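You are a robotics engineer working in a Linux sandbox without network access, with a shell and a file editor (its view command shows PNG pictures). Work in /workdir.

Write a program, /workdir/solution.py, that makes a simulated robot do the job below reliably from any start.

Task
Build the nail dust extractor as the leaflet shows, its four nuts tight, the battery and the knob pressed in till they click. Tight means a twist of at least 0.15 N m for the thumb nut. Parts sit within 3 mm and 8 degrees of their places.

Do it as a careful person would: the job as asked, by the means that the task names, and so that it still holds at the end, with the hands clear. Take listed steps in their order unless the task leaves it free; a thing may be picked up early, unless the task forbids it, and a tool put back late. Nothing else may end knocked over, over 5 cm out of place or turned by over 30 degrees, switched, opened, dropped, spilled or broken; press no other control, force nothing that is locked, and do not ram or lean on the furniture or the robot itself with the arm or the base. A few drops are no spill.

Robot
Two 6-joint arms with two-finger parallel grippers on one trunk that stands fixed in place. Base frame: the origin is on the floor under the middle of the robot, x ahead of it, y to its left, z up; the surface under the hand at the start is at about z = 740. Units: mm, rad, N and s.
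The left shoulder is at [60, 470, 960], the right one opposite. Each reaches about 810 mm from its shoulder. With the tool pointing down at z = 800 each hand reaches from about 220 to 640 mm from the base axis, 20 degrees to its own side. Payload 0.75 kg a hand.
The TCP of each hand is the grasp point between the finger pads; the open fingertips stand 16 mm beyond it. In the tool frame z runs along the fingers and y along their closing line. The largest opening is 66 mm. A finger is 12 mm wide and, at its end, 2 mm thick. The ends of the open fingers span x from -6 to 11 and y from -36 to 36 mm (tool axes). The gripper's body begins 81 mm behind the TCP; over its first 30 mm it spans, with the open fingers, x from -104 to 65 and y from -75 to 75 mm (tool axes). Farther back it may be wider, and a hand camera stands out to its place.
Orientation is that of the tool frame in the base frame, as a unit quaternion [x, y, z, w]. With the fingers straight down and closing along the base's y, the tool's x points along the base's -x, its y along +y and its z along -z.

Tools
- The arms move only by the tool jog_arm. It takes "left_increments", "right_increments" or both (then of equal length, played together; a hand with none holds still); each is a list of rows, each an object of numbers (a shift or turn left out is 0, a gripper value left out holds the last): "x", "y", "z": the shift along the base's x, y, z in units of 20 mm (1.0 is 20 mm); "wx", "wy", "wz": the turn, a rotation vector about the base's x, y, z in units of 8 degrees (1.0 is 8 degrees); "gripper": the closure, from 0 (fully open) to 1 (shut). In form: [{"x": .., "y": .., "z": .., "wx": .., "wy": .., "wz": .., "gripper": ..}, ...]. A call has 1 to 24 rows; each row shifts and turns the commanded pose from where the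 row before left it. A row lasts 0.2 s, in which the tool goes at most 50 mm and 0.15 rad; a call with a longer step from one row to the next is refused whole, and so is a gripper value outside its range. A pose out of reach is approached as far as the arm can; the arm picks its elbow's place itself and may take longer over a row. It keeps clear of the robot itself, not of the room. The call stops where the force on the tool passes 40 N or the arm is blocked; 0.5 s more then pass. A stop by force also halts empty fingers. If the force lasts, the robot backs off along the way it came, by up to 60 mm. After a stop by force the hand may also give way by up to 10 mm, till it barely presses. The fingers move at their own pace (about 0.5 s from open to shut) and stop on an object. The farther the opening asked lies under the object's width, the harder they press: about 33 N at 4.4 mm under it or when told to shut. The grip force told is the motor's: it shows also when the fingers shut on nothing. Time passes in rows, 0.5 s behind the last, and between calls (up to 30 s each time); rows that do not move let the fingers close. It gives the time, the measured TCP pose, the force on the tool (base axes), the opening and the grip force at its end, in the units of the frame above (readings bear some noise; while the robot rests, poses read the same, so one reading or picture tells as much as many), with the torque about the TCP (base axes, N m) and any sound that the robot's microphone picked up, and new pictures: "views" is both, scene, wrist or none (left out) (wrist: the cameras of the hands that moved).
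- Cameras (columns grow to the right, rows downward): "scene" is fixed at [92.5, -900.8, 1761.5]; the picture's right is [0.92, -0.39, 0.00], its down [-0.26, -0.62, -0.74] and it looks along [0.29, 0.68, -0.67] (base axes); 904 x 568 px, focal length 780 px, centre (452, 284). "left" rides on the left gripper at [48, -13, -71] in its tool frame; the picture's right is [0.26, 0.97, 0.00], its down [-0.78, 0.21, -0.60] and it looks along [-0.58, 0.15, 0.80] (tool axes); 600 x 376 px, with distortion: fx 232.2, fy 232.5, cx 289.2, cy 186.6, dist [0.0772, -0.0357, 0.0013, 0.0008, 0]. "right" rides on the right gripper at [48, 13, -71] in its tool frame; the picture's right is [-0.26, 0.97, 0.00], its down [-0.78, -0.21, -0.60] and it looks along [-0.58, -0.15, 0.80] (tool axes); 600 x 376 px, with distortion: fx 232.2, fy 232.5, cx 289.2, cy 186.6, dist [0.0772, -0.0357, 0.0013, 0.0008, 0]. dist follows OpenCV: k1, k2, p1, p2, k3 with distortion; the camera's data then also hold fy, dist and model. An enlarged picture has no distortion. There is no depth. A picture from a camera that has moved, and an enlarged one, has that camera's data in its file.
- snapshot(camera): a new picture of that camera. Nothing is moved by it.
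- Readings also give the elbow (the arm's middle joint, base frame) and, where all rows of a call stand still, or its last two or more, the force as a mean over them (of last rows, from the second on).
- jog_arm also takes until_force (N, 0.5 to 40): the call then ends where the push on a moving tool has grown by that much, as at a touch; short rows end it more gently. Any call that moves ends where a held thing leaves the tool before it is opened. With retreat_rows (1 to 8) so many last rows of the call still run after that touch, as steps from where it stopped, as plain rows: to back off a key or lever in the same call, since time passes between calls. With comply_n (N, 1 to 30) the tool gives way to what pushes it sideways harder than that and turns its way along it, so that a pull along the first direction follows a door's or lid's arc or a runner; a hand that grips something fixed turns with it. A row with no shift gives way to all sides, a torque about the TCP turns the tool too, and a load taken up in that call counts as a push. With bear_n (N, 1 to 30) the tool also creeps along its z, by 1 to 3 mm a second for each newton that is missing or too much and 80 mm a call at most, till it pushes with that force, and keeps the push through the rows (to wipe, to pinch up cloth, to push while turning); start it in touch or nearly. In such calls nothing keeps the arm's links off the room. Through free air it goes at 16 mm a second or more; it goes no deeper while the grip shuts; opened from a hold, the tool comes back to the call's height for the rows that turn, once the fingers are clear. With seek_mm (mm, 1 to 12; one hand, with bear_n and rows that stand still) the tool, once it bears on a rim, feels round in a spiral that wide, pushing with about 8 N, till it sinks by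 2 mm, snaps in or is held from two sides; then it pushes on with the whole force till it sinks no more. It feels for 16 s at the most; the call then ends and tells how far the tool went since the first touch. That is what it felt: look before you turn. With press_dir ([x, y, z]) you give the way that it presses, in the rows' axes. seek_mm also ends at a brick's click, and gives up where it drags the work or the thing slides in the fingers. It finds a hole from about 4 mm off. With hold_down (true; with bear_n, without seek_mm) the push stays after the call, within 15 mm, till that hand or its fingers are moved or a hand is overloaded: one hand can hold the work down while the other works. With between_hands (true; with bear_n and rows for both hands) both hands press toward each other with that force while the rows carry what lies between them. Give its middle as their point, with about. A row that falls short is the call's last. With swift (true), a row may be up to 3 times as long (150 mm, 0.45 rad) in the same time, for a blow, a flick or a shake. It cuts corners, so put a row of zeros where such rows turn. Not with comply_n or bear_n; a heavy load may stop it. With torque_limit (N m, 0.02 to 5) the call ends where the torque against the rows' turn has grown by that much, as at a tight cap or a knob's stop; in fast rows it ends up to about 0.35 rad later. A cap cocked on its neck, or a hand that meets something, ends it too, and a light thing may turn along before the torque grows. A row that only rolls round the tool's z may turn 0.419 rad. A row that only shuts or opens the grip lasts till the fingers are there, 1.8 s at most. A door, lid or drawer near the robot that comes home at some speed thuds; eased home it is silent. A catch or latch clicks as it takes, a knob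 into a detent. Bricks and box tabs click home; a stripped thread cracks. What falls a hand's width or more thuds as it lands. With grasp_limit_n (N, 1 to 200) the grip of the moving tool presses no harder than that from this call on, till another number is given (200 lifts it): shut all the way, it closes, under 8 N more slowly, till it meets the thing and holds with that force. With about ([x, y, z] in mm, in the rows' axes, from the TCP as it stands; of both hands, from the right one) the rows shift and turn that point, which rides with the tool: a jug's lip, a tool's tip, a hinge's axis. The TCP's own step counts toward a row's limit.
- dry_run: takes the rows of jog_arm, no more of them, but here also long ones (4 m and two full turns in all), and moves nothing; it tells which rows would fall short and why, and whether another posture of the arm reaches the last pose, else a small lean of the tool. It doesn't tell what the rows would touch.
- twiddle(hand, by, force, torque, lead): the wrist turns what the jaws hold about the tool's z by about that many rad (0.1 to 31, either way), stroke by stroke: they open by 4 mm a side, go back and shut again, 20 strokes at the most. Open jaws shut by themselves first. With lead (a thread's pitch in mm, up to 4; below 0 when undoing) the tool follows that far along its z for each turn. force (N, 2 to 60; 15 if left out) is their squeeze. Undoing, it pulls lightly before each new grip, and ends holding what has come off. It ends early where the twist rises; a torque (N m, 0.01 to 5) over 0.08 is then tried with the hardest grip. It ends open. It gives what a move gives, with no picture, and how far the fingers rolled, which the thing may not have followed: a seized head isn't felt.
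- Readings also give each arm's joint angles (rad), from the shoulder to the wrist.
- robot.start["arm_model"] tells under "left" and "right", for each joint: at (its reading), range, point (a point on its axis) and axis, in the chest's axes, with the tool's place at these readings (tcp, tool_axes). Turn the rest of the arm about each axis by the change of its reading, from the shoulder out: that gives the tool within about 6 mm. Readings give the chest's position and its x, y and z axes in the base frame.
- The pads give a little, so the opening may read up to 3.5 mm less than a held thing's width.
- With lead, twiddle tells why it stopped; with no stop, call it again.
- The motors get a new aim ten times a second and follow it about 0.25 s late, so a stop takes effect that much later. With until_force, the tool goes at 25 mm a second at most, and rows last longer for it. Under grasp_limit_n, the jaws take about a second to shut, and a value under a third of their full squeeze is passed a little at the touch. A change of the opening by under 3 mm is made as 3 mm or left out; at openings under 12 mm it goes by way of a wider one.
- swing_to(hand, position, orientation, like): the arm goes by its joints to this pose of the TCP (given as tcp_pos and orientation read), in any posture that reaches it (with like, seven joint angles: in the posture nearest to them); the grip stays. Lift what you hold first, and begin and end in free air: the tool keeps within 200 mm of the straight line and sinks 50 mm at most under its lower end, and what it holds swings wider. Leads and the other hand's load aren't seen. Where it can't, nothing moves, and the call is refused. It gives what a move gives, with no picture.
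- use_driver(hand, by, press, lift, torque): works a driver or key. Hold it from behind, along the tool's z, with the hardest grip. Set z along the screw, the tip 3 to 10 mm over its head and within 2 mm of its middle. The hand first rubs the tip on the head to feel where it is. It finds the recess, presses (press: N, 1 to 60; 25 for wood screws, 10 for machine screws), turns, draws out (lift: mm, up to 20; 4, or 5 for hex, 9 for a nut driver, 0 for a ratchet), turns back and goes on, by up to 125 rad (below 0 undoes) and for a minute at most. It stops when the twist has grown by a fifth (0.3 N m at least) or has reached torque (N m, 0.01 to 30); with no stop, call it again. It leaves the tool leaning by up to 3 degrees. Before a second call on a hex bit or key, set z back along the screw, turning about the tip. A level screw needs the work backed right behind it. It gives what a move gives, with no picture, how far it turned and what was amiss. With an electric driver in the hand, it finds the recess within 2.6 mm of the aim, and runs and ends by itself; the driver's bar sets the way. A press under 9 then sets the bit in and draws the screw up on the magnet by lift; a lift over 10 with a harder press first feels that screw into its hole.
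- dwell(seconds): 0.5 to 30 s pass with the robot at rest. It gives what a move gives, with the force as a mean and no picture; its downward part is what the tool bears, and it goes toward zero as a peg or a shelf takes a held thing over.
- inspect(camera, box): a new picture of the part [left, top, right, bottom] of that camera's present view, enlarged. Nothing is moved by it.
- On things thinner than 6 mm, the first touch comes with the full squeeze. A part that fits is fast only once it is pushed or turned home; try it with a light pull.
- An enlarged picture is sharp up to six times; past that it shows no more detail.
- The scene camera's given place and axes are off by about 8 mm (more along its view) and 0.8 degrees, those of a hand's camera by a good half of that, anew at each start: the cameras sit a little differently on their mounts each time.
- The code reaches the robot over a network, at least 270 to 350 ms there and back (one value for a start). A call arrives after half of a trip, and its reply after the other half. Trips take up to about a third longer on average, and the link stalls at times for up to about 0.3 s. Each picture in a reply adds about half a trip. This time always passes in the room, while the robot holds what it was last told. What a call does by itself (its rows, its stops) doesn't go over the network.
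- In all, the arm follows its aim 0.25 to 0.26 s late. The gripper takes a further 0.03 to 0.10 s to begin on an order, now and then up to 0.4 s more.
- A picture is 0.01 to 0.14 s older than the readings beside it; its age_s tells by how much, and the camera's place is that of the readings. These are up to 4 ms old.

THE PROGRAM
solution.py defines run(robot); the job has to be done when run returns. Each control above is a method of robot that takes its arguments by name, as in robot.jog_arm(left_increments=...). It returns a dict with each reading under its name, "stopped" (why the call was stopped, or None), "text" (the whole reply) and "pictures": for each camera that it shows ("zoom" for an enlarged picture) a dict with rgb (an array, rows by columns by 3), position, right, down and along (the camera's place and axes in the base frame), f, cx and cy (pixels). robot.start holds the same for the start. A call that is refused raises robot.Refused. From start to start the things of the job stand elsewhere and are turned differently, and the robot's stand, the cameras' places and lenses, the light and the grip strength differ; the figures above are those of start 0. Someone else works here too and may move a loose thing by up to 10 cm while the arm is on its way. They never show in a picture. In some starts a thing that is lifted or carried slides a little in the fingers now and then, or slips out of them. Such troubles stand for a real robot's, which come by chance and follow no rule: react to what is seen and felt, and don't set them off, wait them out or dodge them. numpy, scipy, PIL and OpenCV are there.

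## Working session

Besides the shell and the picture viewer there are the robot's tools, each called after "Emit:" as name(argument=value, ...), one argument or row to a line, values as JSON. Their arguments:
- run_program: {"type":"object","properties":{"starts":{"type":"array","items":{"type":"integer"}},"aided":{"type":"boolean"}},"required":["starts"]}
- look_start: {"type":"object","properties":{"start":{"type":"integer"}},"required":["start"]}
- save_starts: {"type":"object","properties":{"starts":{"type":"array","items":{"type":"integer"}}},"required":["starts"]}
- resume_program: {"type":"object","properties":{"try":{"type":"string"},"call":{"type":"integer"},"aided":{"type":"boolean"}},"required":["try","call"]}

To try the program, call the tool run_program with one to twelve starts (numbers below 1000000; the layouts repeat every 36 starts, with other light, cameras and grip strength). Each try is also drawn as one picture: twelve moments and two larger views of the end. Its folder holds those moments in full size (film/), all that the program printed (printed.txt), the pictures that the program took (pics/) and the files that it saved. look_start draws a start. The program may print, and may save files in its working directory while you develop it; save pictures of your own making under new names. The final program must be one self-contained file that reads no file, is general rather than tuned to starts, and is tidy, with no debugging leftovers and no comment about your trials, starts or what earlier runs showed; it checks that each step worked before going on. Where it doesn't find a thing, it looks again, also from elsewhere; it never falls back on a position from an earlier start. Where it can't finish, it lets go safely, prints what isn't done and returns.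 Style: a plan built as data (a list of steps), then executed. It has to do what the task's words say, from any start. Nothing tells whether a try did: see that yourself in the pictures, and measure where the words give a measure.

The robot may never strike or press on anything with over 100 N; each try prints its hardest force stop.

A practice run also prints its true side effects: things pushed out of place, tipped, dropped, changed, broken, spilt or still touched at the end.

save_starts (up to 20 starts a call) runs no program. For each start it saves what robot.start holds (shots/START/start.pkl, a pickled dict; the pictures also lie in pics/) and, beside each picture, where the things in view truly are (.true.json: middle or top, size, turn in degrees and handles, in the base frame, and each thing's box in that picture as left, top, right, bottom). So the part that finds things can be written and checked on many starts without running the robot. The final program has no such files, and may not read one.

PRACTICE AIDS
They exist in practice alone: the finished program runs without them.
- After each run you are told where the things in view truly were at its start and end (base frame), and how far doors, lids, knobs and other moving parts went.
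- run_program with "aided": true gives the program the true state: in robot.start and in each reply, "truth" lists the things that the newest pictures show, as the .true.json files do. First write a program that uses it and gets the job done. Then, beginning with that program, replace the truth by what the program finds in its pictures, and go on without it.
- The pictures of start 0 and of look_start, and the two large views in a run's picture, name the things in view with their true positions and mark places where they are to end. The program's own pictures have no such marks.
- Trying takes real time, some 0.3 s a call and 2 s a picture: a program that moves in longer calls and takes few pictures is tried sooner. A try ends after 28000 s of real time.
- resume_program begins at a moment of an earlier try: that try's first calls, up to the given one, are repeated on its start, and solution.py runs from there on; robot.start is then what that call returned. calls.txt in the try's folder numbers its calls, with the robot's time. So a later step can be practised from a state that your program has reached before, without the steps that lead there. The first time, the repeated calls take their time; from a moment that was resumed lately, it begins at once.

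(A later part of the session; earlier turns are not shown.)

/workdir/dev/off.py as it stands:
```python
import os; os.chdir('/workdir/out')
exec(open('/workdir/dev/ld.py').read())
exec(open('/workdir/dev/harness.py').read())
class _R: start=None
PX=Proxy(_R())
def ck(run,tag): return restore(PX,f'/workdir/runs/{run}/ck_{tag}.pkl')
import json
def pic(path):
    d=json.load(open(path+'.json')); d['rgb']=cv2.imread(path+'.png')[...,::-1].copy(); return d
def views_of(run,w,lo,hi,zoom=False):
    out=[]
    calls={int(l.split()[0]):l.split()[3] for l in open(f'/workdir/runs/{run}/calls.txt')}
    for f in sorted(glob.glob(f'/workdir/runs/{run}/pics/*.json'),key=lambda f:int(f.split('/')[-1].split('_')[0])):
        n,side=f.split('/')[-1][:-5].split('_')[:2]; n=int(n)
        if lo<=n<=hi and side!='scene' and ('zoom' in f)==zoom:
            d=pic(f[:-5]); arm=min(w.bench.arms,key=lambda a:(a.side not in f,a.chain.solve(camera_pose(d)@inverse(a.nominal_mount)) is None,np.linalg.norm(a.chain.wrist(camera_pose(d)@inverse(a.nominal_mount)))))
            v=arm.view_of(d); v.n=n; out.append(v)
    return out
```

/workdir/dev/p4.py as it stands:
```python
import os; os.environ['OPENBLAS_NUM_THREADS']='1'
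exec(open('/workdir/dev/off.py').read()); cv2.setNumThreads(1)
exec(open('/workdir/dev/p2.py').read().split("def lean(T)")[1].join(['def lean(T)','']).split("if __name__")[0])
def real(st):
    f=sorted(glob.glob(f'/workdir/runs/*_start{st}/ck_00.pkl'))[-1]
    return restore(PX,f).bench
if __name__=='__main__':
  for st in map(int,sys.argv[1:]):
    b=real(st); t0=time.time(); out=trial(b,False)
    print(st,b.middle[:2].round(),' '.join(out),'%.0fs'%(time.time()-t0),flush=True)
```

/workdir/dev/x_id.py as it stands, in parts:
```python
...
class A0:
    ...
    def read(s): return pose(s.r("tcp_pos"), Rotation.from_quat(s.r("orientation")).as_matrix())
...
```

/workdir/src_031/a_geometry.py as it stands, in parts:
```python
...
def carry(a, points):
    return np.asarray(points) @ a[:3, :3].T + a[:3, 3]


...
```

```bash
cd /workdir && cat src/k_builder.py; cat dev/harness.py dev/x_log.py dev/x_full.py dev/build.py
```

```text
# ---------------------------------------------------------------- the job

class Step:
    """One line of the plan: which kind of part goes where in the housing's frame, and what is then done to it.

    mouth: the height at which the part meets its guides. low: the height at which it is let go, if not in its seat.
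    drops: from there it slides into its seat. play: by how much the fingers open to let it go.
    """

    def __init__(self, kind, place, yaw=0.0, mouth=POST_TOP, low=None, drops=False, play=6, then=None):
        self.kind, self.seat, self.mouth, self.play, self.then = kind, flat(place, yaw), mouth, play, then
        self.low = low or place[2]
        self.rests = place[2] if drops else self.low
        self.rise = max(mouth + 22, POST_TOP + 15) - self.low

    def at(self, height):
        return raised(self.seat, height - self.seat[2, 3])

    def next_carry(self, planner):
        bench = planner.bench
        return planner.next_carry(bench.loose(self.kind), self.kind.alike(bench.housing @ self.at(self.low)), self.rise, self.play)

    def effort(self, bench, housing):
        """How awkward the seat is for the hands with the housing standing so."""
        grips = Grips(self.kind, np.eye(4))
        puts = np.array(self.kind.alike(housing @ self.at(self.low)))[:2, None] @ grips.poses
        return min(9, *((strain(arm, puts, self.rise) + grips.costs).min() for arm in bench.arms))

    def __str__(self):
        return "the %s at %.0f, %.0f" % (self.kind.name, *self.seat[:2, 3])


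PLAN = [
    *[Step(DAMPER, (x, y, FLOOR), low=79, drops=True) for x, y in POSTS],
    Step(FAN, (0, 0, 18.5)),
    *[Step(SPACER, (x, y, 43.5), low=79, drops=True) for x, y in POSTS],
    Step(FRAME, (0, 0, 53.5)),
    *[Step(CASSETTE, (0, y, 55.5), mouth=65.5) for y in (26.7, -26.7)],
    Step(GRILLE, (0, 0, 76.5)),
    *[Step(NUT, (x, y, 78.4), low=83.4, then="tighten") for x, y in POSTS],
    Step(KNOB, (-42, -108, 48), mouth=56, low=50, then="press"),
    Step(BATTERY, (59.5, -108, 21.5), mouth=DECK, low=37.5, play=4, then="press"),
    Step(REST, (105, 0, WALL_TOP), yaw=np.pi / 2, mouth=87),
]
PITCH = 0.8
FIRM_TWIST = 0.22  # N m: what the task asks for, and the wrist's own friction on top


class Builder(Worker):
    """Does the steps of the plan."""
    TRIES = 6
    delivered = None  # the last step whose part has been over its seat

    def prepare(self):
        calibrate(self.bench)
        self.finder.survey()

    def do(self, step):
        for attempt in range(self.TRIES):
            try:
                if attempt:
                    self.recover(step)
                thing = self.part_at(step) or self.fit(step)
                if step.then and not thing.fast:
                    getattr(self, step.then)(step, thing)
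                    self.locate_housing()
                return
            except Trouble as trouble:
                print("%s: %s" % (step, trouble))
        raise Trouble("%s failed %d times" % (step, self.TRIES))

    def recover(self, step):
        """Frees the hands, and finds out where the housing stands and whether the step's part is in its seat."""
        self.clear_hands()
        self.locate_housing()
        thing = self.part_at(step)
        if thing and not self.shows_seated(thing):
            self.lose(thing)
        elif not thing and self.delivered is step and self.finder.missing(step.kind):
            for height in {step.rests, step.seat[2, 3]}:
                thing = Thing(step.kind, self.bench.housing @ step.at(height))
                if self.shows_seated(thing):
                    thing.seated = True
                    return self.bench.things.append(thing)

    def shows_seated(self, thing):
        """Looks at a part from where it shows best."""
        arm, tool = self.bench.vantage(carry(thing.pose, 2.3 * thing.kind.middle), 150 + 1.5 * thing.kind.radius, but=[thing])
        self.bench.travel(arm, tool)
        return self.sighted(arm, thing, thing.pose) is not None

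    def part_at(self, step):
        """The part that is in a step's seat, if any."""
        seat = (self.bench.housing @ step.seat)[:2, 3]
        return next((thing for thing in self.bench.things
                     if thing.kind is step.kind and thing.seated and np.linalg.norm(thing.pose[:2, 3] - seat) < 10), None)

    def make_room(self, step):
        """Moves what keeps the hands from a part: its nearest neighbour, or else the housing while that is open."""
        bench = self.bench
        thing = bench.loose(step.kind)[0]
        others = [other for other in bench.things if not other.seated and other is not thing]
        nearest = min(others, key=lambda other: np.linalg.norm(other.middle - thing.middle) - other.kind.radius, default=None)
        if hindrance(bench, thing) < 9:
            if nearest and np.linalg.norm(nearest.middle - thing.middle) < nearest.kind.radius + 130:
                self.set_aside(nearest, thing.middle, 150)
        elif bench.loose(GRILLE):
            self.shift_housing(PLAN[PLAN.index(step):])

    def fetch(self, step):
        """Gets a part into a hand that can take it to its seat."""
        self.find_again(step.kind)
        if step is PLAN[0] or step.kind is GRILLE:
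            self.shift_housing(PLAN[PLAN.index(step):])
        for _ in range(5):
            if not self.bench.loose(step.kind):
                raise Trouble("no such part is to be seen")
            how = step.next_carry(self.planner)
            if not how:
                self.make_room(step)
                how = step.next_carry(self.planner)
            if not how:
                raise self.lose(self.bench.loose(step.kind)[0], "can't be got to its place")
            self.take(how)
            if how.stop is None:
                return how
            self.relay(how)
        raise Trouble("it doesn't get within reach")

    def fit(self, step):
        if step.kind.radius > 60:
            self.locate_housing()
        how = self.fetch(step)
        arm, thing, goal = how.arm, how.thing, inverse(self.bench.housing) @ how.goal
        self.check_load(arm)
        for miss in [np.zeros(3), np.zeros(3), *compass(4)]:
            self.bench.travel(arm, raised(self.bench.housing @ goal @ inverse(arm.grip), step.rise))
            clearness = self.check_load(arm)
            place, self.delivered = self.housing_from(arm) @ goal, step
            if self.insert(arm, shifted(place, miss), step.mouth - step.low, clearness):
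                break
            arm.rise(step.rise)
        else:
            raise Trouble("it doesn't go in")
        self.let_go(arm, step.rise, step.play)
        thing.pose = raised(place, step.rests - step.low)
        if self.sighted(arm, thing, thing.pose) is None and not self.shows_seated(thing):
            raise self.lose(thing, "doesn't show in its seat")
        thing.pose, thing.seated, self.shunned = self.bench.housing @ raised(goal, step.rests - step.low), True, []
        return thing

    def insert(self, arm, place, depth, clearness):
        """Lowers a part into its guides, which begin so far above the place; tells whether it got there."""
        tool = place @ inverse(arm.grip)
        level, leeway = tool[2, 3], np.clip(depth / 2, 2.5, 4.5)
        arm.descend(raised(tool, depth + 2.5), 0.6)
        if np.hypot(*arm.error[:2]) > 1.3:
            return False
        if arm.sink(level + max(0, depth - 6), 2.5, 6):
            arm.sink(level - 2, 4, 6)
        if arm.tool[2, 3] > level + leeway or self.check_load(arm) < 0.72 * clearness:
            return False
        return arm.load.pose[2, 3] < place[2, 3] + leeway + 1 and tilt_of(arm.load.pose) < 0.15

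    def sighted(self, arm, thing, place):
        """A part's pose as it shows from here; None if it doesn't show at this place."""
        view = self.close_view(arm, thing, place, 8)
        view.tinted = thing.kind not in (SPACER, KNOB)
        fit = refit([view], thing.kind, place, spread([1, 1, 2], 1), Fit.WIDE)
        miss = twist_between(place, fit.pose, carry(place, thing.kind.middle))
        good = fit.quality > 0.5 and np.hypot(*miss[:2]) < 3 and abs(miss[2]) < 3 and np.linalg.norm(miss[3:5]) < 0.12
        return fit.pose if good else None

    def tighten(self, step, nut):
        """Runs a nut down stroke by stroke, till it has stood up to a firm twist from two grips running."""
        arm, grips = self.planner.stroke(nut)
        place, looked, firm = nut.pose, -np.inf, 0
        arm.open_to(36)
        self.bench.travel(arm, raised(pose(nut.pose[:3, 3]) @ grips[0], 12))
        while firm < 2:
            carefully = nut.turned > 30
            if carefully or nut.turned > looked + 6:
                place, looked = self.sighted(arm, nut, pose(place[:3, 3])), nut.turned
                if place is None:
                    raise Trouble("it doesn't show on its post")
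            if nut.turned > 70:
                raise Trouble("it doesn't get tight")
            tools = [pose(place[:3, 3] - i * TURN_STEP * PITCH / (2 * np.pi) * UP) @ grip for i, grip in enumerate(grips)]
            done, tight = self.turn(arm, tools, 2 - firm if carefully else 0)
            place = raised(place, tools[done][2, 3] - tools[0][2, 3])
            nut.pose = raised(nut.pose, place[2, 3] - nut.pose[2, 3])
            nut.turned, firm = nut.turned + done * TURN_STEP, (firm + 1) * tight
        nut.fast = True
        arm.rise(30)

    def turn(self, arm, tools, proofs):
        """One stroke through these poses, which ends at so many firm twists, if any are asked for.

        Tells how far it got, and whether it ended so.
        """
        arm.slide(tools[0], 2.5)
        arm.correct(0.6)
        if np.linalg.norm(arm.error[:3]) > 2.5:
            arm.play([arm.aim])
        arm.open_to(0, grasp_limit_n=40 if proofs else NUT.squeeze)
        if abs(arm.gap - 21) > 2.5:
            raise Trouble("it isn't between the fingers")
        done, twists, tight = 0, [], False
        while done < len(tools) - 1 and not tight:
            piece = tools[done + 1:done + 3 if proofs else None]
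            arm.follow(piece)
            done += len(piece)
            twists.append(arm.twist)
            tight = 0 < proofs <= sum(twist > FIRM_TWIST for twist in twists) + (twists[-1] > 1.5 * FIRM_TWIST)
        arm.open_to(36)
        arm.follow([raised(tool, 5) for tool in tools[done::-1]])
        return done, tight

    def press(self, step, thing):
        """Presses on a part's middle with the shut fingertips, harder and harder till it clicks."""
        top, stroke = carry(thing.pose, 2 * thing.kind.middle), (self.bench.housing @ step.seat)[2, 3] - thing.pose[2, 3]
        outwards = [heading(top - arm.chain.shoulder) for arm in self.bench.arms]
        arm, tool = self.planner.fingertips_at(top, outwards, 0, stroke * UP, [thing])
        arm.open_to(0, grasp_limit_n=10)
        self.bench.travel(arm, raised(tool, 30))
        arm.descend(raised(tool, 5))
        arm.clicked, force = False, 6
        arm.sink(tool[2, 3] + stroke - 3, 1.5, 3)
        while not arm.clicked and force < 36:
            level = arm.tool[2, 3]
            arm.bear(force)
            force += 2.5 * (level - arm.tool[2, 3] < 0.7)
        thing.pose, thing.fast = raised(thing.pose, np.clip(arm.tool[2, 3] - tool[2, 3], stroke, 0)), arm.clicked
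        arm.bear(0)
        arm.rise(30)
        if not thing.fast:
            raise Trouble("it doesn't click")

    def finish(self):
        """Leaves the hands empty and clear of the work."""
        for _ in range(2):
            with contextlib.suppress(Trouble):
                self.clear_hands()
                for arm in self.bench.arms:
                    self.bench.park(arm)
                return
        for arm in self.bench.arms:
            with contextlib.suppress(Trouble):
                if arm.load:
                    arm.sink(TABLE, 4, 3)
                    self.let_go(arm, 60)


def run(robot):
    builder, steps = Builder(robot), list(PLAN)
    try:
        builder.prepare()
        while steps:
            builder.do(steps[0])
            steps.pop(0)
    except (Trouble, robot.Refused) as trouble:
        print("Stopped, as %s. Not done:" % trouble, "; ".join(map(str, steps)))
    builder.finish()
import pickle,time,os,traceback
np.set_printoptions(suppress=True,precision=1,linewidth=220)
LOG=open('log.txt','w')
def log(*a): print(*a,file=LOG,flush=True)
DEG=np.array([1,1,1,57.3,57.3,57.3])
def keep(v,gap=66): return dict(rgb=v.rgb,pose=v.pose,f=v.focal,c=v.centre,lens=v.lens,tool=v.tool,gap=gap)
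class Proxy:
    def __init__(s,r): s._r=r; s.start=r.start; s.Refused=getattr(r,'Refused',None); s.n=0; s.last=r.start
    def __getattr__(s,name):
        f=getattr(s._r,name)
        def call(**k):
            s.n+=1; r=f(**k); s.last=r
            if r.get('stopped'): log('   STOP',s.n,name,r['stopped'])
            odd=[l for l in r['text'].split('\n') if l and not l.startswith(('left','right','time','chest'))]
            if odd and name not in('snapshot','inspect'): log('   TEXT',s.n,odd)
            return r
        return call
SHAPES=dict(housing=HOUSING,walls=WALLS,zone=LEAFLET_ZONE,**{n:p[0] for n,p in PROPS.items()})
def plain(o,memo):
    if isinstance(o,Proxy): return ('@robot',)
    if isinstance(o,Step): return ('@step',PLAN.index(o))
    if isinstance(o,Kind): return ('@kind',o.name)
    if isinstance(o,(list,tuple)): return type(o)(plain(x,memo) for x in o)
    if isinstance(o,dict): return {plain(k,memo):plain(x,memo) for k,x in o.items()}
    if isinstance(o,Shape): return ('@shape',[n for n,x in SHAPES.items() if x is o][0])
    if type(o).__name__ in globals() and hasattr(o,'__dict__'):
        if id(o) in memo: return ('@ref',id(o))
        memo[id(o)]=o; return ('@obj',id(o),type(o).__name__,plain(o.__dict__,memo))
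    return o
def unplain(o,memo,robot):
    if isinstance(o,tuple) and o and isinstance(o[0],str) and o[0][:1]=='@':
        if o[0]=='@robot': return robot
        if o[0]=='@step': return PLAN[o[1]]
        if o[0]=='@kind': return [k for k in KIT if k.name==o[1]][0]
        if o[0]=='@shape': return SHAPES[o[1]]
        if o[0]=='@mat': return None
        if o[0]=='@ref': return memo[o[1]]
        x=object.__new__(globals()[o[2]]); memo[o[1]]=x; x.__dict__.update(unplain(o[3],memo,robot)); return x
    if isinstance(o,(list,tuple)): return type(o)(unplain(x,memo,robot) for x in o)
    if isinstance(o,dict): return {unplain(k,memo,robot):unplain(x,memo,robot) for k,x in o.items()}
    return o
def checkpoint(P,w,tag):
    pickle.dump((P.n,plain(w,{})),open(f'ck_{tag}.pkl','wb')); log(f'CK {tag} call {P.n} t {max(a.reply["time"] for a in w.bench.arms)}')
def restore(P,path):
    P.n,d=pickle.load(open(path,'rb')); return unplain(d,{},P)
def overlay(v,shape,P,name,text=''):
    im=v.rgb[...,::-1].copy()
    for p in edge_pixels(v,shape,P)[1]: cv2.circle(im,(int(p[0]*16),int(p[1]*16)),12,(0,0,255),-1,cv2.LINE_AA,4)
    cv2.putText(im,text,(3,14),0,.5,(0,255,255),1); cv2.imwrite(name+'.jpg',im)

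def run(robot):
    global PX
    PX=Proxy(robot)
    try: main(PX)
    except Exception: log(traceback.format_exc()); print(traceback.format_exc()[-300:])
    pickle.dump(REC,open('rec.pkl','wb'))
def peek(arm,pts,shapes=(),name='p'):
    v=arm.zoom(pts); im=v.rgb[...,::-1].copy()
    for shape,P in shapes:
        for p in edge_pixels(v,shape,P)[1]: cv2.circle(im,(int(p[0]*16),int(p[1]*16)),12,(0,0,255),-1,cv2.LINE_AA,4)
    cv2.imwrite('f_%04d%s.jpg'%(PX.n,name),im); return v
_refit=refit; TRACE=[0]; REC=[]
def refit(views,kind,guess,doubt,blurs=Fit.NEAR):
    f=_refit(views,kind,guess,doubt,blurs)
    if TRACE[0]:
        log('   fit',kind.name,'q%.2f'%f.quality,f.count,twist_between(guess,f.pose,guess[:3,3])*DEG); overlay(views[0],kind.shape,f.pose,'f_%04d'%PX.n,kind.name)
    return f
_play=Arm.play
def play(self,*a,**k):
    _play(self,*a,**k)
    REC.append((self.side,self.chain.solve(self.command),self.angles,np.r_[self.reading('ft_force'),self.reading('ft_torque')],self.way.copy(),self.aim))
    if TRACE[0]>1: log('     ',PX.n,'z%.1f'%self.target[2,3],'err',self.error*DEG,'F',np.array(self.reading('ft_force')),'gap',self.gap)
Arm.play=play
cv2.setNumThreads(1)
def wrap(cls,name,before=None,after=None):
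    f=getattr(cls,name)
    def g(self,*a,**k):
        if before: before(self,*a,**k)
        r=f(self,*a,**k)
        if after: after(self,r,*a,**k)
        return r
    setattr(cls,name,g)
def lean_of(T): return np.degrees(np.arccos(-T[2,2].clip(-1,1)))
wrap(Worker,'take',lambda s,how: log(' TAKE',how.thing.kind.name,how.thing.pose[:3,3],'tilt %.0f'%np.degrees(tilt_of(how.thing.pose)),how.arm.side,'lean %.0f->%.0f'%(lean_of(how.thing.pose@how.grip),lean_of(how.goal@how.grip)),'cost %.1f'%how.cost,'skew' if how.span>how.width else '',how.stop is None or how.stop[:3,3],'call',PX.n),
     lambda s,r,how: log('   gap',how.arm.gap,how.arm.reading('grasp_force')))
_Fit=Fit.__init__; LASTFIT=[None]
def _fit(s,*a,**k):
    _Fit(s,*a,**k); LASTFIT[0]=s
Fit.__init__=_fit
wrap(Worker,'housing_from',None,lambda s,r,arm: log('   housing q%.2f'%LASTFIT[0].quality,LASTFIT[0].count,twist_between(s.bench.housing,r,(arm.tool)[:3,3])*DEG))
wrap(Bench,'move_housing',lambda s,p: s.things and s.__dict__.get('real') is s and log('   MOVE_HOUSING q%.2f'%LASTFIT[0].quality,twist_between(s.housing,p,s.housing[:3,3])*DEG))
wrap(Worker,'check_load',None,lambda s,r,arm: log('   load q%.2f'%r,'tilt %.1f'%np.degrees(tilt_of(arm.load.pose))))
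wrap(Builder,'insert',None,lambda s,r,arm,place,depth,c: log('   insert',r,'over %.1f'%((arm.tool@arm.grip)[2,3]-place[2,3]),'err',arm.error*DEG,'push %.1f'%arm.push,'call',PX.n))
wrap(Builder,'sighted',None,lambda s,r,arm,th,pl: log('   sighted' if r is not None else '   NOT SIGHTED','q%.2f'%LASTFIT[0].quality,LASTFIT[0].count,twist_between(pl,LASTFIT[0].pose,th.middle)*DEG,'call',PX.n))
wrap(Planner,'stroke',None,lambda s,r,nut: log(' STROKE',r[0].side,len(r[1]),'lean %.0f'%lean_of(r[1][0]),'D %.0f'%np.linalg.norm((nut.middle-r[0].chain.shoulder)[:2])))
wrap(Planner,'fingertips_at',None,lambda s,r,*a: log(' POKE',r[0].side,'lean %.0f'%lean_of(r[1])))
wrap(Arm,'drag',lambda s,sh: log(' PULL',sh,'gap',s.gap,'call',PX.n))
wrap(Builder,'recover',lambda s,st: log(' RECOVER call',PX.n))
wrap(Finder,'examine',None,lambda s,r,spot,kinds: log(' EX',PX.n,spot,[k.name for k in kinds],r and (r.kind.name,r.pose[:3,3],'tilt %.0f'%np.degrees(tilt_of(r.pose)))))
wrap(Finder,'search',lambda s,kinds,near,reach,h: any(s.missing(k) for k in kinds) and log(' SEARCH',PX.n,[k.name for k in kinds if s.missing(k)],reach))
wrap(Arm,'bear',None,lambda s,r,f: log('   bear',f,'err',s.error*DEG,'z %.1f'%s.tool[2,3],'F',np.array(s.reading('ft_force'))))
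_Tr=Trouble.__init__
def _trouble(s,*a):
    _Tr(s,*a); log(' TROUBLE',*a,'call',PX.n)
Trouble.__init__=_trouble
TW=[]
_tw=Arm.twist
def _twist(s):
    t=_tw.fget(s); TW.append((t,s.error)); return t
Arm.twist=property(_twist)
def _turned(s,r,arm,tools,c):
    log('   turn',PX.n,r,'z%.1f'%(tools[0][2,3]-TABLE),'tw',[int(100*t) for t,_ in TW],'maxerr',np.abs([e[:3] for _,e in TW]).max(0),'end',TW[-1][1][:3]); TW.clear()
wrap(Builder,'turn',None,_turned)
def do_steps(P,w,steps):
    for i in steps:
        log('STEP',i,PLAN[i],'call',P.n,'real %.0f cpu %.0f'%(time.time()-T0,time.process_time())); w.bench.real=w.bench
        w.do(PLAN[i]); del w.bench.real; checkpoint(P,w,'%02d'%(i+1))
T0=time.time()
def main(P):
    w=Builder(P); w.prepare(); checkpoint(P,w,'00'); TRACE[0]=1
    log('housing',w.bench.housing[:3,3],np.degrees(yaw_of(w.bench.housing)),'props',len(w.bench.props),'things',len(w.bench.things))
    failed=[]
    for part in (range(13),[13],[14],[15],[16],[17],[18],[19]):
        if failed and failed[0]==0 and part[0]<17: continue
        try: do_steps(P,w,part)
        except Exception:
            log(traceback.format_exc()); failed.append(part[0]); w.bench.__dict__.pop('real',None)
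            try: w.clear_hands()
            except Trouble: pass
    print('FAILED %s'%failed if failed else 'DONE')
    w.finish(); log('END real %.0f cpu %.0f'%(time.time()-T0,time.process_time()))
import sys,glob
s=''.join(open(f).read() for f in sorted(glob.glob('/workdir/src/*.py')))
for f in sys.argv[1:]: s+='\n\n'+open(f'/workdir/dev/{f}.py').read()
compile(s,'solution.py','exec'); open('/workdir/solution.py','w').write(s)
```

```bash
cd /workdir && for s in 2 4 6 8 10 11 12 13 14 26; do echo "== $s"; grep -h 'PULL\|STROKE\|TROUBLE' runs/031_start$s/log.txt | cut -c1-110; done; cat dev/r6.py
```

```text
== 2
 TROUBLE stopped in row 7 (left hand): the held thing left the tool; the commanded pose is now the measured on
 TROUBLE the fan has left the hand call 388
 TROUBLE stopped in row 16 (left hand): the held thing left the tool; the commanded pose is now the measured o
 TROUBLE the fan has left the hand call 433
 TROUBLE the cassette  call 637
 TROUBLE the cassette  call 705
 STROKE left 23 lean 0 D 587
 STROKE left 17 lean 40 D 654
 TROUBLE the nut  call 1197
 STROKE left 23 lean 0 D 505
 STROKE left 23 lean 0 D 582
 TROUBLE the wrist rest  call 1700
== 4
 TROUBLE the spacer  call 256
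 PULL [-24.5   5.2   0. ] gap 3.9 call 269
 TROUBLE the spacer isn't where it was call 556
 TROUBLE the cassette  call 747
 TROUBLE the nut  call 889
 STROKE left 23 lean 0 D 521
 STROKE left 23 lean 10 D 595
 STROKE left 23 lean 0 D 446
 STROKE left 23 lean 0 D 529
 TROUBLE the battery doesn't show in its seat call 1726
 TROUBLE the wrist rest  call 1787
== 6
 TROUBLE the damper isn't where it was call 334
 TROUBLE it doesn't go in call 753
 TROUBLE the cassette  call 769
 STROKE left 21 lean 20 D 607
 STROKE right 19 lean 20 D 617
 TROUBLE stopped in row 1 (right hand): the held thing left the tool; the commanded pose is now the measured o
 STROKE right 19 lean 20 D 617
 TROUBLE it isn't between the fingers call 1166
 STROKE right 19 lean 20 D 615
 STROKE left 23 lean 0 D 528
 STROKE right 23 lean 0 D 550
 TROUBLE it doesn't go in call 1821
 TROUBLE the battery  call 1833
== 8
 TROUBLE the damper  call 343
 TROUBLE the cassette  call 638
 TROUBLE the cassette  call 718
 STROKE left 23 lean 0 D 519
 STROKE left 23 lean 5 D 590
 STROKE left 23 lean 0 D 442
 STROKE left 23 lean 0 D 522
 TROUBLE the wrist rest  call 1579
== 10
 TROUBLE no hand can look at 702, 256 call 233
 PULL [-22.8  10.2   0. ] gap 53.8 call 251
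 TROUBLE the damper  call 353
 TROUBLE the fan isn't where it was call 435
 TROUBLE the spacer  call 598
 STROKE right 23 lean 0 D 564
 STROKE left 23 lean 0 D 585
 STROKE right 15 lean 25 D 642
 TROUBLE the nut isn't between the fingers call 1439
 TROUBLE the nut  call 1472
 STROKE left 15 lean 35 D 661
 TROUBLE the knob  call 1713
 TROUBLE the battery  call 1803
 TROUBLE the battery doesn't show in its seat call 1893
== 11
 TROUBLE the cassette  call 711
 TROUBLE it doesn't go in call 869
 TROUBLE the cassette  call 881
 STROKE left 23 lean 0 D 582
 STROKE left 15 lean 30 D 648
 TROUBLE the nut  call 1416
 STROKE left 23 lean 0 D 500
 STROKE left 23 lean 0 D 575
 TROUBLE the wrist rest  call 1977
== 12
 TROUBLE the cassette  call 649
 STROKE left 23 lean 15 D 596
 STROKE left 13 lean 30 D 663
 TROUBLE it isn't between the fingers call 990
 TROUBLE the nut  call 996
 TROUBLE no hand can turn the nut call 1040
 TROUBLE no hand can turn the nut call 1045
 TROUBLE no hand can turn the nut call 1050
 TROUBLE no hand can turn the nut call 1055
 TROUBLE no hand can turn the nut call 1060
 TROUBLE the nut at 52, -52 failed 6 times call 1060
 TROUBLE the nut  call 1086
 STROKE left 23 lean 0 D 515
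 TROUBLE the nut can't be got to its place call 1251
 TROUBLE no hand can look at 536, 10 call 1256
 TROUBLE no hand can look at 537, 11 call 1283
 TROUBLE no hand can look at 752, -11 call 1283
 TROUBLE no hand can look at 768, -112 call 1293
 TROUBLE no hand can look at 754, -25 call 1301
 TROUBLE no hand can look at 741, -10 call 1434
 TROUBLE no hand can look at 754, -25 call 1436
 TROUBLE no hand can look at 760, -112 call 1442
 TROUBLE no hand can look at 754, -9 call 1450
 TROUBLE no hand can look at 558, -57 call 1454
 TROUBLE no hand can look at 774, -125 call 1609
 TROUBLE no hand can look at 751, -25 call 1615
 TROUBLE no hand can look at 745, -0 call 1615
 TROUBLE no hand can look at 752, -12 call 1615
 TROUBLE no hand can look at 755, 0 call 1619
 TROUBLE no such part is to be seen call 1635
 TROUBLE no hand can look at 754, -27 call 1771
 TROUBLE no hand can look at 760, -136 call 1771
 TROUBLE no hand can look at 759, -113 call 1775
 TROUBLE no hand can look at 631, -295 call 1781
 TROUBLE no hand can look at 540, -55 call 1781
 TROUBLE no hand can look at 743, -11 call 1783
 TROUBLE no hand can look at 752, -16 call 1934
 TROUBLE no hand can look at 757, -28 call 1934
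 TROUBLE no hand can look at 631, -293 call 1940
 TROUBLE no such part is to be seen call 1955
 TROUBLE no hand can look at 753, -14 call 2115
 TROUBLE no hand can look at 551, -56 call 2115
 TROUBLE no hand can look at 753, -31 call 2115
 TROUBLE no hand can look at 760, -43 call 2121
 TROUBLE no hand can look at 753, -23 call 2270
 TROUBLE no hand can look at 761, -112 call 2274
 TROUBLE no hand can look at 743, -10 call 2274
 TROUBLE no hand can look at 631, -293 call 2280
 TROUBLE no hand can look at 631, -293 call 2282
 TROUBLE no hand can look at 753, -3 call 2282
 TROUBLE no hand can look at 535, -57 call 2282
 TROUBLE no such part is to be seen call 2289
== 13
 TROUBLE the damper isn't where it was call 279
 TROUBLE the cassette  call 669
 TROUBLE the cassette  call 743
 STROKE left 23 lean 0 D 469
 STROKE left 23 lean 0 D 521
 STROKE left 23 lean 0 D 374
 TROUBLE the nut  call 1296
 STROKE left 23 lean 0 D 437
 TROUBLE the wrist rest  call 1538
 TROUBLE the battery isn't where it was call 1546
 TROUBLE the battery  call 1582
 TROUBLE the battery  call 1610
== 14
 STROKE left 23 lean 0 D 587
 STROKE right 19 lean 25 D 621
 STROKE left 23 lean 0 D 511
 STROKE right 23 lean 0 D 552
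 TROUBLE the battery doesn't show in its seat call 1505
 TROUBLE the battery can't be got to its place call 1516
 TROUBLE the battery can't be got to its place call 1527
 TROUBLE the battery can't be got to its place call 1538
 TROUBLE the battery can't be got to its place call 1549
 TROUBLE the battery can't be got to its place call 1560
 TROUBLE the battery at 60, -108 failed 6 times call 1560
== 26
 TROUBLE the nut  call 295
 TROUBLE the spacer  call 325
 TROUBLE the spacer  call 352
 PULL [-55.   0.   0.] gap 3.8 call 367
 TROUBLE the damper isn't where it was call 382
 TROUBLE stopped in row 1 (left hand): the force on the tool passed its limit at 40 N (the readings are from a
 TROUBLE there is no free way for the right hand call 765
 TROUBLE the spacer  call 780
 STROKE left 23 lean 0 D 570
 STROKE right 17 lean 30 D 635
 STROKE left 23 lean 0 D 497
 STROKE left 23 lean 0 D 584
 TROUBLE it doesn't go in call 1900
 TROUBLE the battery  call 1914
 TROUBLE it doesn't go in call 2021
 TROUBLE the battery  call 2034
 TROUBLE it doesn't go in call 2148
 TROUBLE the battery  call 2163
 TROUBLE the battery  call 2197
 TROUBLE it doesn't go in call 2305
 TROUBLE the battery  call 2318
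exec(open('/workdir/dev/off.py').read())
np.set_printoptions(suppress=True,precision=1,linewidth=220)
run=sys.argv[1]; rec=pickle.load(open(f'/workdir/runs/{run}/rec.pkl','rb')); w=ck(run,'00'); A={a.side:a for a in w.bench.arms}; n=0
for k,(side,cmd,q,F,way,aim) in enumerate(rec):
    if q is None or side[0]!=sys.argv[2]: continue
    a=A[side]; T=a.chain.forward(q+a.offsets); G=a.chain.forward(aim+a.offsets); tip=carry(G,FINGERTIP)
    if np.linalg.norm(tip-eval(sys.argv[3]))<float(sys.argv[4]):
        n+=1
        if int(sys.argv[5])<=n<int(sys.argv[6]): print(k,tip,'e',twist_between(T,G,tip)*DEG,'F',F[:3],'q',(aim*100).round().astype(int),'c-a',((cmd-aim)*1000).round().astype(int),'q-c',((q-cmd)*1000).round().astype(int))
```

```bash
cd /workdir && ls dev runs | tr '\n' ' '; cat dev/p9.py dev/off.py
```

```text
dev: a1.py a2.py a3.py a4.py a5.py a6.py a7.py a8.py a9.py b1.py base0.py build.py c1.py c2.py c3.py c4.py cl.py col.py d1.py d2.py e1.py e2.py f3.py fr.py fr2.py g1.py g2.py harness.py i1.py i2.py k1.py k2.py k3.py l2.py lay.py ld.py m1.py m2.py m3.py m4.py m5.py m6.py m7.py map.py map2.py mont.py n1.py n2.py off.py p1.py p2.py p3.py p4.py p5.py p6.py p7.py p8.py p9.py pf.py plot.py r1.py r2.py r3.py r4.py r5.py r6.py rect.py s1.py s2.py s3.py s4.py s5.py tri.py v1.py vis0.py w1.py w2.py w3.py w4.py x_close.py x_dry.py x_full.py x_id.py x_log.py x_put.py x_survey.py x_sv.py x_t1.py x_t2.py x_t3.py x_t4.py x_t5.py x_t6.py x_t7.py x_t8.py x_t9.py  runs: 003_start0 004_start0 005_start0 005_start1 006_start0 007_start14 007_start2 007_start4 008_start13 008_start4 008_start9 009_start13 009_start9 010_start0 010_start10 010_start13 011_start13 011_start32 012_start15 013_start15 014_start15 015_start15 016_start15 017_start15 018_start15 019_start15 020_start15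 021_start15 022_start15 023_start15 024_start15 025_start15 026_start15 027_start1 027_start2 027_start6 028_start0 028_start1 028_start10 028_start16 028_start19 028_start22 028_start25 028_start26 028_start27 028_start28 028_start3 028_start7 029_start0 029_start1 029_start13 029_start15 029_start5 029_start7 030_start1 030_start13 030_start15 030_start25 031_start10 031_start11 031_start12 031_start13 031_start14 031_start17 031_start2 031_start26 031_start4 031_start6 031_start8 031_start9 032_start17 exec(open('/workdir/dev/p4.py').read().rsplit("if __name__",1)[0])
for st in map(int,sys.argv[1:]):
    b=real(st); t0=time.time(); sh,others=housing_shift(b,PLAN); txt='shift %s %s %.0fs'%(sh.round(),[o.kind.name for o in others],time.time()-t0)
    if sh.any():
        for o in others:
            how=Planner(b).aside(o,carry(b.housing,HOUSING_MIDDLE)+sh,190)
            if how: o.pose=how.stop
            else: txt+=" NOASIDE%s"%o.middle
        arm,T,_=Planner(b).wall_grip(sh); txt+=' wall %s %d'%(arm.side,lean(T)); b.move_housing(shifted(b.housing,sh))
    t0=time.time(); out=trial(b,False)
    print(st,b.middle[:2].round(),txt,' '.join(out),'%.0fs'%(time.time()-t0),flush=True)
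import os; os.chdir('/workdir/out')
exec(open('/workdir/dev/ld.py').read())
exec(open('/workdir/dev/harness.py').read())
class _R: start=None
PX=Proxy(_R())
def ck(run,tag): return restore(PX,f'/workdir/runs/{run}/ck_{tag}.pkl')
import json
def pic(path):
    d=json.load(open(path+'.json')); d['rgb']=cv2.imread(path+'.png')[...,::-1].copy(); return d
def views_of(run,w,lo,hi,zoom=False):
    out=[]
    calls={int(l.split()[0]):l.split()[3] for l in open(f'/workdir/runs/{run}/calls.txt')}
    for f in sorted(glob.glob(f'/workdir/runs/{run}/pics/*.json'),key=lambda f:int(f.split('/')[-1].split('_')[0])):
        n,side=f.split('/')[-1][:-5].split('_')[:2]; n=int(n)
        if lo<=n<=hi and side!='scene' and ('zoom' in f)==zoom:
            d=pic(f[:-5]); arm=min(w.bench.arms,key=lambda a:(a.side not in f,a.chain.solve(camera_pose(d)@inverse(a.nominal_mount)) is None,np.linalg.norm(a.chain.wrist(camera_pose(d)@inverse(a.nominal_mount)))))
            v=arm.view_of(d); v.n=n; out.append(v)
    return out
```

```bash
cd /workdir && grep -v '  fit\|TEXT' runs/031_start2/log.txt | awk '/STEP 14/,/STEP 15/' | cut -c1-200; echo; grep -v '  fit\|TEXT' runs/031_start6/log.txt | awk '/STEP 14/,/STEP 15/' | cut -c1-200;  echo; grep -v '  fit\|TEXT' runs/031_start4/log.txt | awk '/STEP 14/,/STEP 15/' | cut -c1-200
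```

```text
STEP 14 the nut at 52, -52 call 946 real 1439 cpu 141
 TAKE nut [ 338.5 -181.5  739.4] tilt 0 right lean 30->30 cost 2.6  True call 946
   gap 20.5 12.1
   load q0.82 tilt 0.6
   load q0.78 tilt 0.4
   housing q0.66 172 [ 0.1  0.1  0.3  0.  -0.   0. ]
   load q0.78 tilt 0.4
   insert True over -0.2 err [-1.2 -0.4 -6.7  0.2  0.3  0.1] push 6.3 call 981
   sighted q0.68 144 [-0.  -0.2 -0.  -0.1  0.2 -0. ] call 985
 STROKE left 17 lean 40 D 654
   sighted q0.79 144 [-0.4 -0.1  0.3  0.  -0.  -0. ] call 991
   turn 997 (16, False) z106.8 tw [6] maxerr [0.6 4.3 8.2] end [-0.6 -4.3  8.2]
   turn 1003 (16, False) z106.5 tw [2] maxerr [0.1 1.7 3.5] end [ 0.1 -1.7  3.5]
   turn 1008 (16, False) z106.3 tw [11] maxerr [0.2 1.  2. ] end [ 0.2 -1.   2. ]
   sighted q0.74 144 [ 0.1 -0.   0.5 -0.   0.2 -0. ] call 1009
   turn 1015 (16, False) z106.5 tw [13] maxerr [0.2 1.6 2.8] end [ 0.2 -1.6  2.8]
   turn 1020 (16, False) z106.2 tw [2] maxerr [0.2 1.  2.4] end [ 0.2 -1.   2.4]
   turn 1026 (16, False) z106.0 tw [7] maxerr [0.5 0.9 3.9] end [ 0.5 -0.9  3.9]
   sighted q0.77 144 [-0.   0.2  0.1 -0.   0.1 -0. ] call 1027
   turn 1032 (16, False) z105.8 tw [14] maxerr [0.1 1.1 4.9] end [-0.1 -1.1  4.9]
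   turn 1038 (16, False) z105.6 tw [13] maxerr [0.  2.6 7.1] end [ 0.  -2.6  7.1]
   turn 1043 (16, False) z105.3 tw [5] maxerr [0.2 0.7 1.7] end [ 0.2 -0.7  1.7]
   sighted q0.78 144 [ 0.  -0.1 -0.2 -0.   0.1 -0. ] call 1044
   turn 1049 (16, False) z104.9 tw [3] maxerr [0.2 1.1 2.5] end [ 0.2 -1.1  2.5]
   turn 1055 (16, False) z104.6 tw [13] maxerr [0.2 1.2 2.7] end [ 0.2 -1.2  2.7]
   turn 1060 (16, False) z104.3 tw [8] maxerr [0.3 0.  0.1] end [ 0.3 -0.   0.1]
   sighted q0.78 144 [-0.3  0.   0.3  0.   0.1 -0. ] call 1061
   turn 1067 (16, False) z104.3 tw [15] maxerr [0.2 1.4 2.8] end [ 0.2 -1.4  2.8]
   turn 1072 (16, False) z104.1 tw [3] maxerr [0.  1.9 3.1] end [-0.  -1.9  3.1]
   turn 1077 (16, False) z103.8 tw [1] maxerr [0.2 1.1 1.5] end [-0.2 -1.1  1.5]
   sighted q0.76 144 [-0.  -0.1 -0.   0.   0.1 -0. ] call 1078
   turn 1090 (16, np.False_) z103.5 tw [-3, -14, -5, -20, -14, -8, 8, 10] maxerr [0.8 1.3 1.2] end [ 0.  -1.1 -1. ]
   sighted q0.77 144 [ 0.1  0.1  0.   0.   0.  -0. ] call 1091
   turn 1104 (16, np.False_) z103.3 tw [-4, -8, -21, -18, -13, -8, 2, 17] maxerr [0.9 1.1 1.4] end [ 0.1 -1.  -1.2]
   sighted q0.76 144 [-0.  -0.  -0.   0.   0.1 -0. ] call 1105
   turn 1118 (16, np.False_) z103.0 tw [-3, 0, -18, -13, -19, 3, -7, 9] maxerr [1.1 1.2 1.8] end [ 0.4 -1.1  1.4]
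   sighted q0.74 144 [-0.3  0.3  0.1  0.1  0.2 -0. ] call 1119
   turn 1132 (16, np.False_) z102.8 tw [4, -11, -12, -13, -11, -6, 10, 7] maxerr [1.  1.2 0.8] end [ 0.1 -1.2  0.8]
   sighted q0.77 144 [ 0.2 -0.3 -0.1 -0.1  0.   0. ] call 1133
   turn 1146 (16, np.False_) z102.4 tw [10, -5, -17, -19, -17, -6, 3, 22] maxerr [0.9 0.7 1.9] end [-0.4 -0.6 -1.6]
   sighted q0.75 144 [ 0.5 -0.8  0.2  0.   0.1  0. ] call 1147
   turn 1158 (14, np.True_) z102.4 tw [17, 5, 3, -1, -11, 14, 37] maxerr [1.3 2.  0.8] end [ 0.4 -1.6  0.7]
   sighted q0.77 144 [-0.1 -0.1  0.1  0.   0.1 -0. ] call 1159
   turn 1170 (14, np.True_) z102.2 tw [0, 21, -3, -9, 19, -1, 27] maxerr [1.5 1.2 0.5] end [ 0.4 -1.1 -0.2]
CK 15 call 1173 t 2261.0
STEP 15 the nut at -52, 52 call 1173 real 2003 cpu 146

STEP 14 the nut at 52, -52 call 1059 real 1743 cpu 130
 TAKE nut [ 471.  -534.5  739.7] tilt 0 right lean 15->15 cost 0.9  True call 1059
   gap 20.6 12.6
   load q0.80 tilt 1.0
   load q0.79 tilt 0.1
   housing q0.69 152 [-0.2 -0.1  0.3 -0.  -0.  -0.1]
   load q0.77 tilt 0.4
   insert True over -0.6 err [-0.7  0.2 -2.7 -0.5  0.3  0.1] push 7.2 call 1087
   sighted q0.72 144 [-0.  -0.2  0.4 -0.1  0.  -0. ] call 1091
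 STROKE right 19 lean 20 D 617
   sighted q0.73 144 [ 0.3  0.2  0.8 -0.1  0.1  0. ] call 1094
   turn 1100 (18, False) z107.7 tw [2] maxerr [0.9 0.6 5.8] end [0.9 0.6 5.8]
   turn 1106 (18, False) z107.4 tw [-2] maxerr [0.4 0.9 3.1] end [-0.4  0.9  3.1]
   turn 1111 (18, False) z107.1 tw [1] maxerr [0.5 1.3 1. ] end [-0.5  1.3  1. ]
   sighted q0.76 144 [-0.5 -0.3  0.1 -0.1 -0.1 -0. ] call 1112
   STOP 1115 jog_arm stopped in row 1 (right hand): the held thing left the tool; the commanded pose is now the measured one
 TROUBLE stopped in row 1 (right hand): the held thing left the tool; the commanded pose is now the measured one call 1115
 RECOVER call 1115
   sighted q0.72 144 [-0.7 -0.6 -0.2  0.3  0.1  0. ] call 1122
 STROKE right 19 lean 20 D 617
   sighted q0.75 144 [ 0.1 -0.   0.1 -0.2  0.   0. ] call 1125
   turn 1131 (18, False) z106.9 tw [3] maxerr [0.3 0.4 6.9] end [0.3 0.4 6.9]
   turn 1137 (18, False) z106.6 tw [5] maxerr [0.  1.2 6.9] end [0.  1.2 6.9]
   turn 1143 (18, False) z106.3 tw [7] maxerr [1.4 1.5 0. ] end [-1.4  1.5 -0. ]
   sighted q0.73 144 [-0.8 -0.7 -0.1 -0.1  0.2  0. ] call 1144
   turn 1150 (18, False) z105.9 tw [0] maxerr [1.  1.  2.3] end [-1.   1.  -2.3]
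   turn 1156 (18, False) z105.6 tw [-2] maxerr [0.9 1.1 1.9] end [-0.9  1.1  1.9]
   turn 1162 (18, False) z105.3 tw [3] maxerr [1.2 0.5 5.2] end [1.2 0.5 5.2]
   sighted q0.74 144 [-0.6 -0.4 -0.1 -0.1 -0.  -0. ] call 1163
 TROUBLE it isn't between the fingers call 1166
 RECOVER call 1166
   MOVE_HOUSING q0.72 [-1.4 -1.2  0.1  0.   0.  -0.4]
   sighted q0.71 144 [ 0.  -0.1  0.2  0.4  0.3  0. ] call 1172
 STROKE right 19 lean 20 D 615
   sighted q0.77 144 [ 0.5  0.4  0.1 -0.1 -0.1 -0. ] call 1175
   turn 1180 (18, False) z105.1 tw [1] maxerr [1.2 0.1 6.4] end [ 1.2 -0.1  6.4]
   turn 1186 (18, False) z104.8 tw [0] maxerr [0.4 0.5 5.5] end [0.4 0.5 5.5]
   turn 1191 (18, False) z104.5 tw [5] maxerr [0.7 0.8 1.1] end [0.7 0.8 1.1]
   sighted q0.73 144 [-0.8 -0.5 -0.   0.  -0.1 -0. ] call 1192
   turn 1198 (18, False) z104.2 tw [4] maxerr [2.2 0.9 2.2] end [-2.2  0.9 -2.2]
   sighted q0.76 144 [ 0.2  0.1 -0.3 -0.   0.2  0. ] call 1199
   turn 1213 (18, np.False_) z103.6 tw [-2, 0, -2, -5, -5, -4, 3, -1, 2] maxerr [1.1 0.9 6.1] end [-1.1  0.8  5.8]
   sighted q0.76 144 [ 0.  -0.2  0.2  0.   0.3  0. ] call 1214
   turn 1228 (18, np.False_) z103.5 tw [-2, -3, -5, -5, 0, -4, -7, -7, -1] maxerr [0.6 1.2 2.3] end [-0.6  1.2  2. ]
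   sighted q0.72 144 [-0.6 -0.4 -0.1  0.3  0.2  0. ] call 1229
   turn 1243 (18, np.False_) z103.2 tw [-4, -3, -5, -4, -3, 0, 4, 6, 16] maxerr [1.9 0.7 3.3] end [-1.9  0.7 -2.9]
   sighted q0.73 144 [ 0.1 -0.   0.3  0.3  0.2 -0. ] call 1244
   turn 1253 (8, np.True_) z103.1 tw [13, 16, 22, 28] maxerr [0.2 1.3 2.7] end [-0.1  0.9  2.4]
   sighted q0.75 144 [-0.2 -0.3 -0.2  0.2  0.3 -0. ] call 1254
   turn 1260 (4, np.True_) z102.8 tw [-2, 33] maxerr [0.4 1.4 2. ] end [-0.1  1.4  1.9]
   MOVE_HOUSING q0.72 [-1.4 -1.   0.2  0.  -0.  -0.4]
CK 15 call 1263 t 2433.4
STEP 15 the nut at -52, 52 call 1263 real 2197 cpu 136

STEP 14 the nut at 52, -52 call 1068 real 1496 cpu 126
 TAKE nut [ 273.2 -403.7  738.3] tilt 0 right lean 20->20 cost 1.4  True call 1068
   gap 21.2 14.9
   load q0.81 tilt 1.1
   load q0.80 tilt 0.2
   housing q0.68 183 [-0.4 -0.1 -0.1  0.   0.   0.2]
   load q0.77 tilt 0.6
   insert True over -1.2 err [-1.2 -0.5 -3.9 -0.2 -0.1 -0.1] push 4.1 call 1098
   sighted q0.67 144 [ 0.4  0.   0.6 -0.1  0.1 -0. ] call 1102
 STROKE left 23 lean 10 D 595
   sighted q0.74 144 [ 0.2 -0.2  0.5 -0.1  0.2  0. ] call 1108
   turn 1114 (22, False) z105.8 tw [3] maxerr [0.1 0.2 3.1] end [-0.1 -0.2  3.1]
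   turn 1120 (22, False) z105.4 tw [0] maxerr [0.9 1.2 4.1] end [-0.9 -1.2  4.1]
   turn 1125 (22, False) z105.1 tw [4] maxerr [0.8 0.5 1.6] end [-0.8 -0.5 -1.6]
   sighted q0.73 144 [-0.   0.3  0.3 -0.2  0.3 -0. ] call 1126
   turn 1131 (22, False) z105.0 tw [4] maxerr [0.8 0.6 0.6] end [-0.8 -0.6  0.6]
   turn 1137 (22, False) z104.7 tw [8] maxerr [0.7 0.5 1.4] end [-0.7 -0.5 -1.4]
   turn 1143 (22, False) z104.3 tw [4] maxerr [0.4 0.6 0.1] end [-0.4 -0.6  0.1]
   sighted q0.70 144 [ 0.1 -0.1 -0.3 -0.   0.1  0. ] call 1144
   turn 1150 (22, False) z103.7 tw [-1] maxerr [0.1 0.1 1.9] end [-0.1 -0.1 -1.9]
   turn 1155 (22, False) z103.3 tw [5] maxerr [0.5 0.8 3.4] end [-0.5 -0.8 -3.4]
   turn 1160 (22, False) z102.9 tw [3] maxerr [1.2 1.4 0.7] end [-1.2 -1.4 -0.7]
   sighted q0.70 144 [-0.3  0.1  0.2  0.   0.   0. ] call 1161
   turn 1167 (22, False) z102.7 tw [4] maxerr [0.4 0.6 1.5] end [-0.4 -0.6  1.5]
   turn 1173 (22, False) z102.4 tw [5] maxerr [0.3 0.6 3.4] end [ 0.3 -0.6  3.4]
   sighted q0.74 144 [-0.3  0.2 -0.1 -0.1  0.1  0. ] call 1174
   turn 1190 (22, np.False_) z101.9 tw [7, 3, 1, 3, 0, 5, 0, 10, 6, 5, 9] maxerr [0.6 0.5 2.1] end [-0.6 -0.3 -1.4]
   sighted q0.74 144 [ 0.2 -0.  -0.1 -0.   0.2  0. ] call 1191
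   turn 1206 (22, np.False_) z101.5 tw [0, 2, 6, -2, 2, -4, 2, 0, -2, 3, 4] maxerr [0.7 0.9 1. ] end [-0.7 -0.5  0.8]
   sighted q0.75 144 [-0.  -0.4  0.2  0.   0.2  0. ] call 1207
   turn 1220 (18, np.True_) z101.4 tw [3, 11, 2, 9, 15, 6, 17, 26, 29] maxerr [1.  1.2 1.7] end [0.4 0.4 0.9]
   sighted q0.73 144 [-0.3  0.6 -0.2  0.   0.2  0. ] call 1221
   turn 1227 (4, np.True_) z100.9 tw [0, 27] maxerr [1.4 0.5 1.6] end [-1.4 -0.5 -1.6]
   MOVE_HOUSING q0.69 [-0.8  0.7  0.1 -0.   0.  -0.1]
CK 15 call 1230 t 2380.4
STEP 15 the nut at -52, 52 call 1230 real 1914 cpu 130
```

```bash
cd /workdir && head -3 runs/031_start6/log.txt | cut -c1-200; grep housing runs/031_start6/log.txt | head -1; python - <<'E'
exec(open('/workdir/dev/off.py').read())
w=ck('031_start6','14'); print(carry(w.bench.housing,[52.5,-52.5,88]))
w=ck('031_start2','14'); print(carry(w.bench.housing,[52.5,-52.5,88]))
w=ck('031_start4','14'); print(carry(w.bench.housing,[52.5,-52.5,88]))
E
```

```text
 EX 142 [ 360.5 -328.3  752. ] ['wrist rest'] ('wrist rest', array([ 360.4, -318.2,  747.6]), 'tilt 0')
 EX 146 [ 563.6 -380.2  752. ] ['cassette'] ('cassette', array([ 578. , -376.7,  748.5]), 'tilt 0')
 EX 150 [ 367.  -487.2  752. ] ['cassette'] ('cassette', array([ 381.7, -481.9,  739.9]), 'tilt 0')
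housing [453.2  13.  739.4] -3.6773434463441874 props 5 things 20
[503.6 -41.  827.4]
[539.1  25.4 827.1]
[458.1  28.2 826.6]
```

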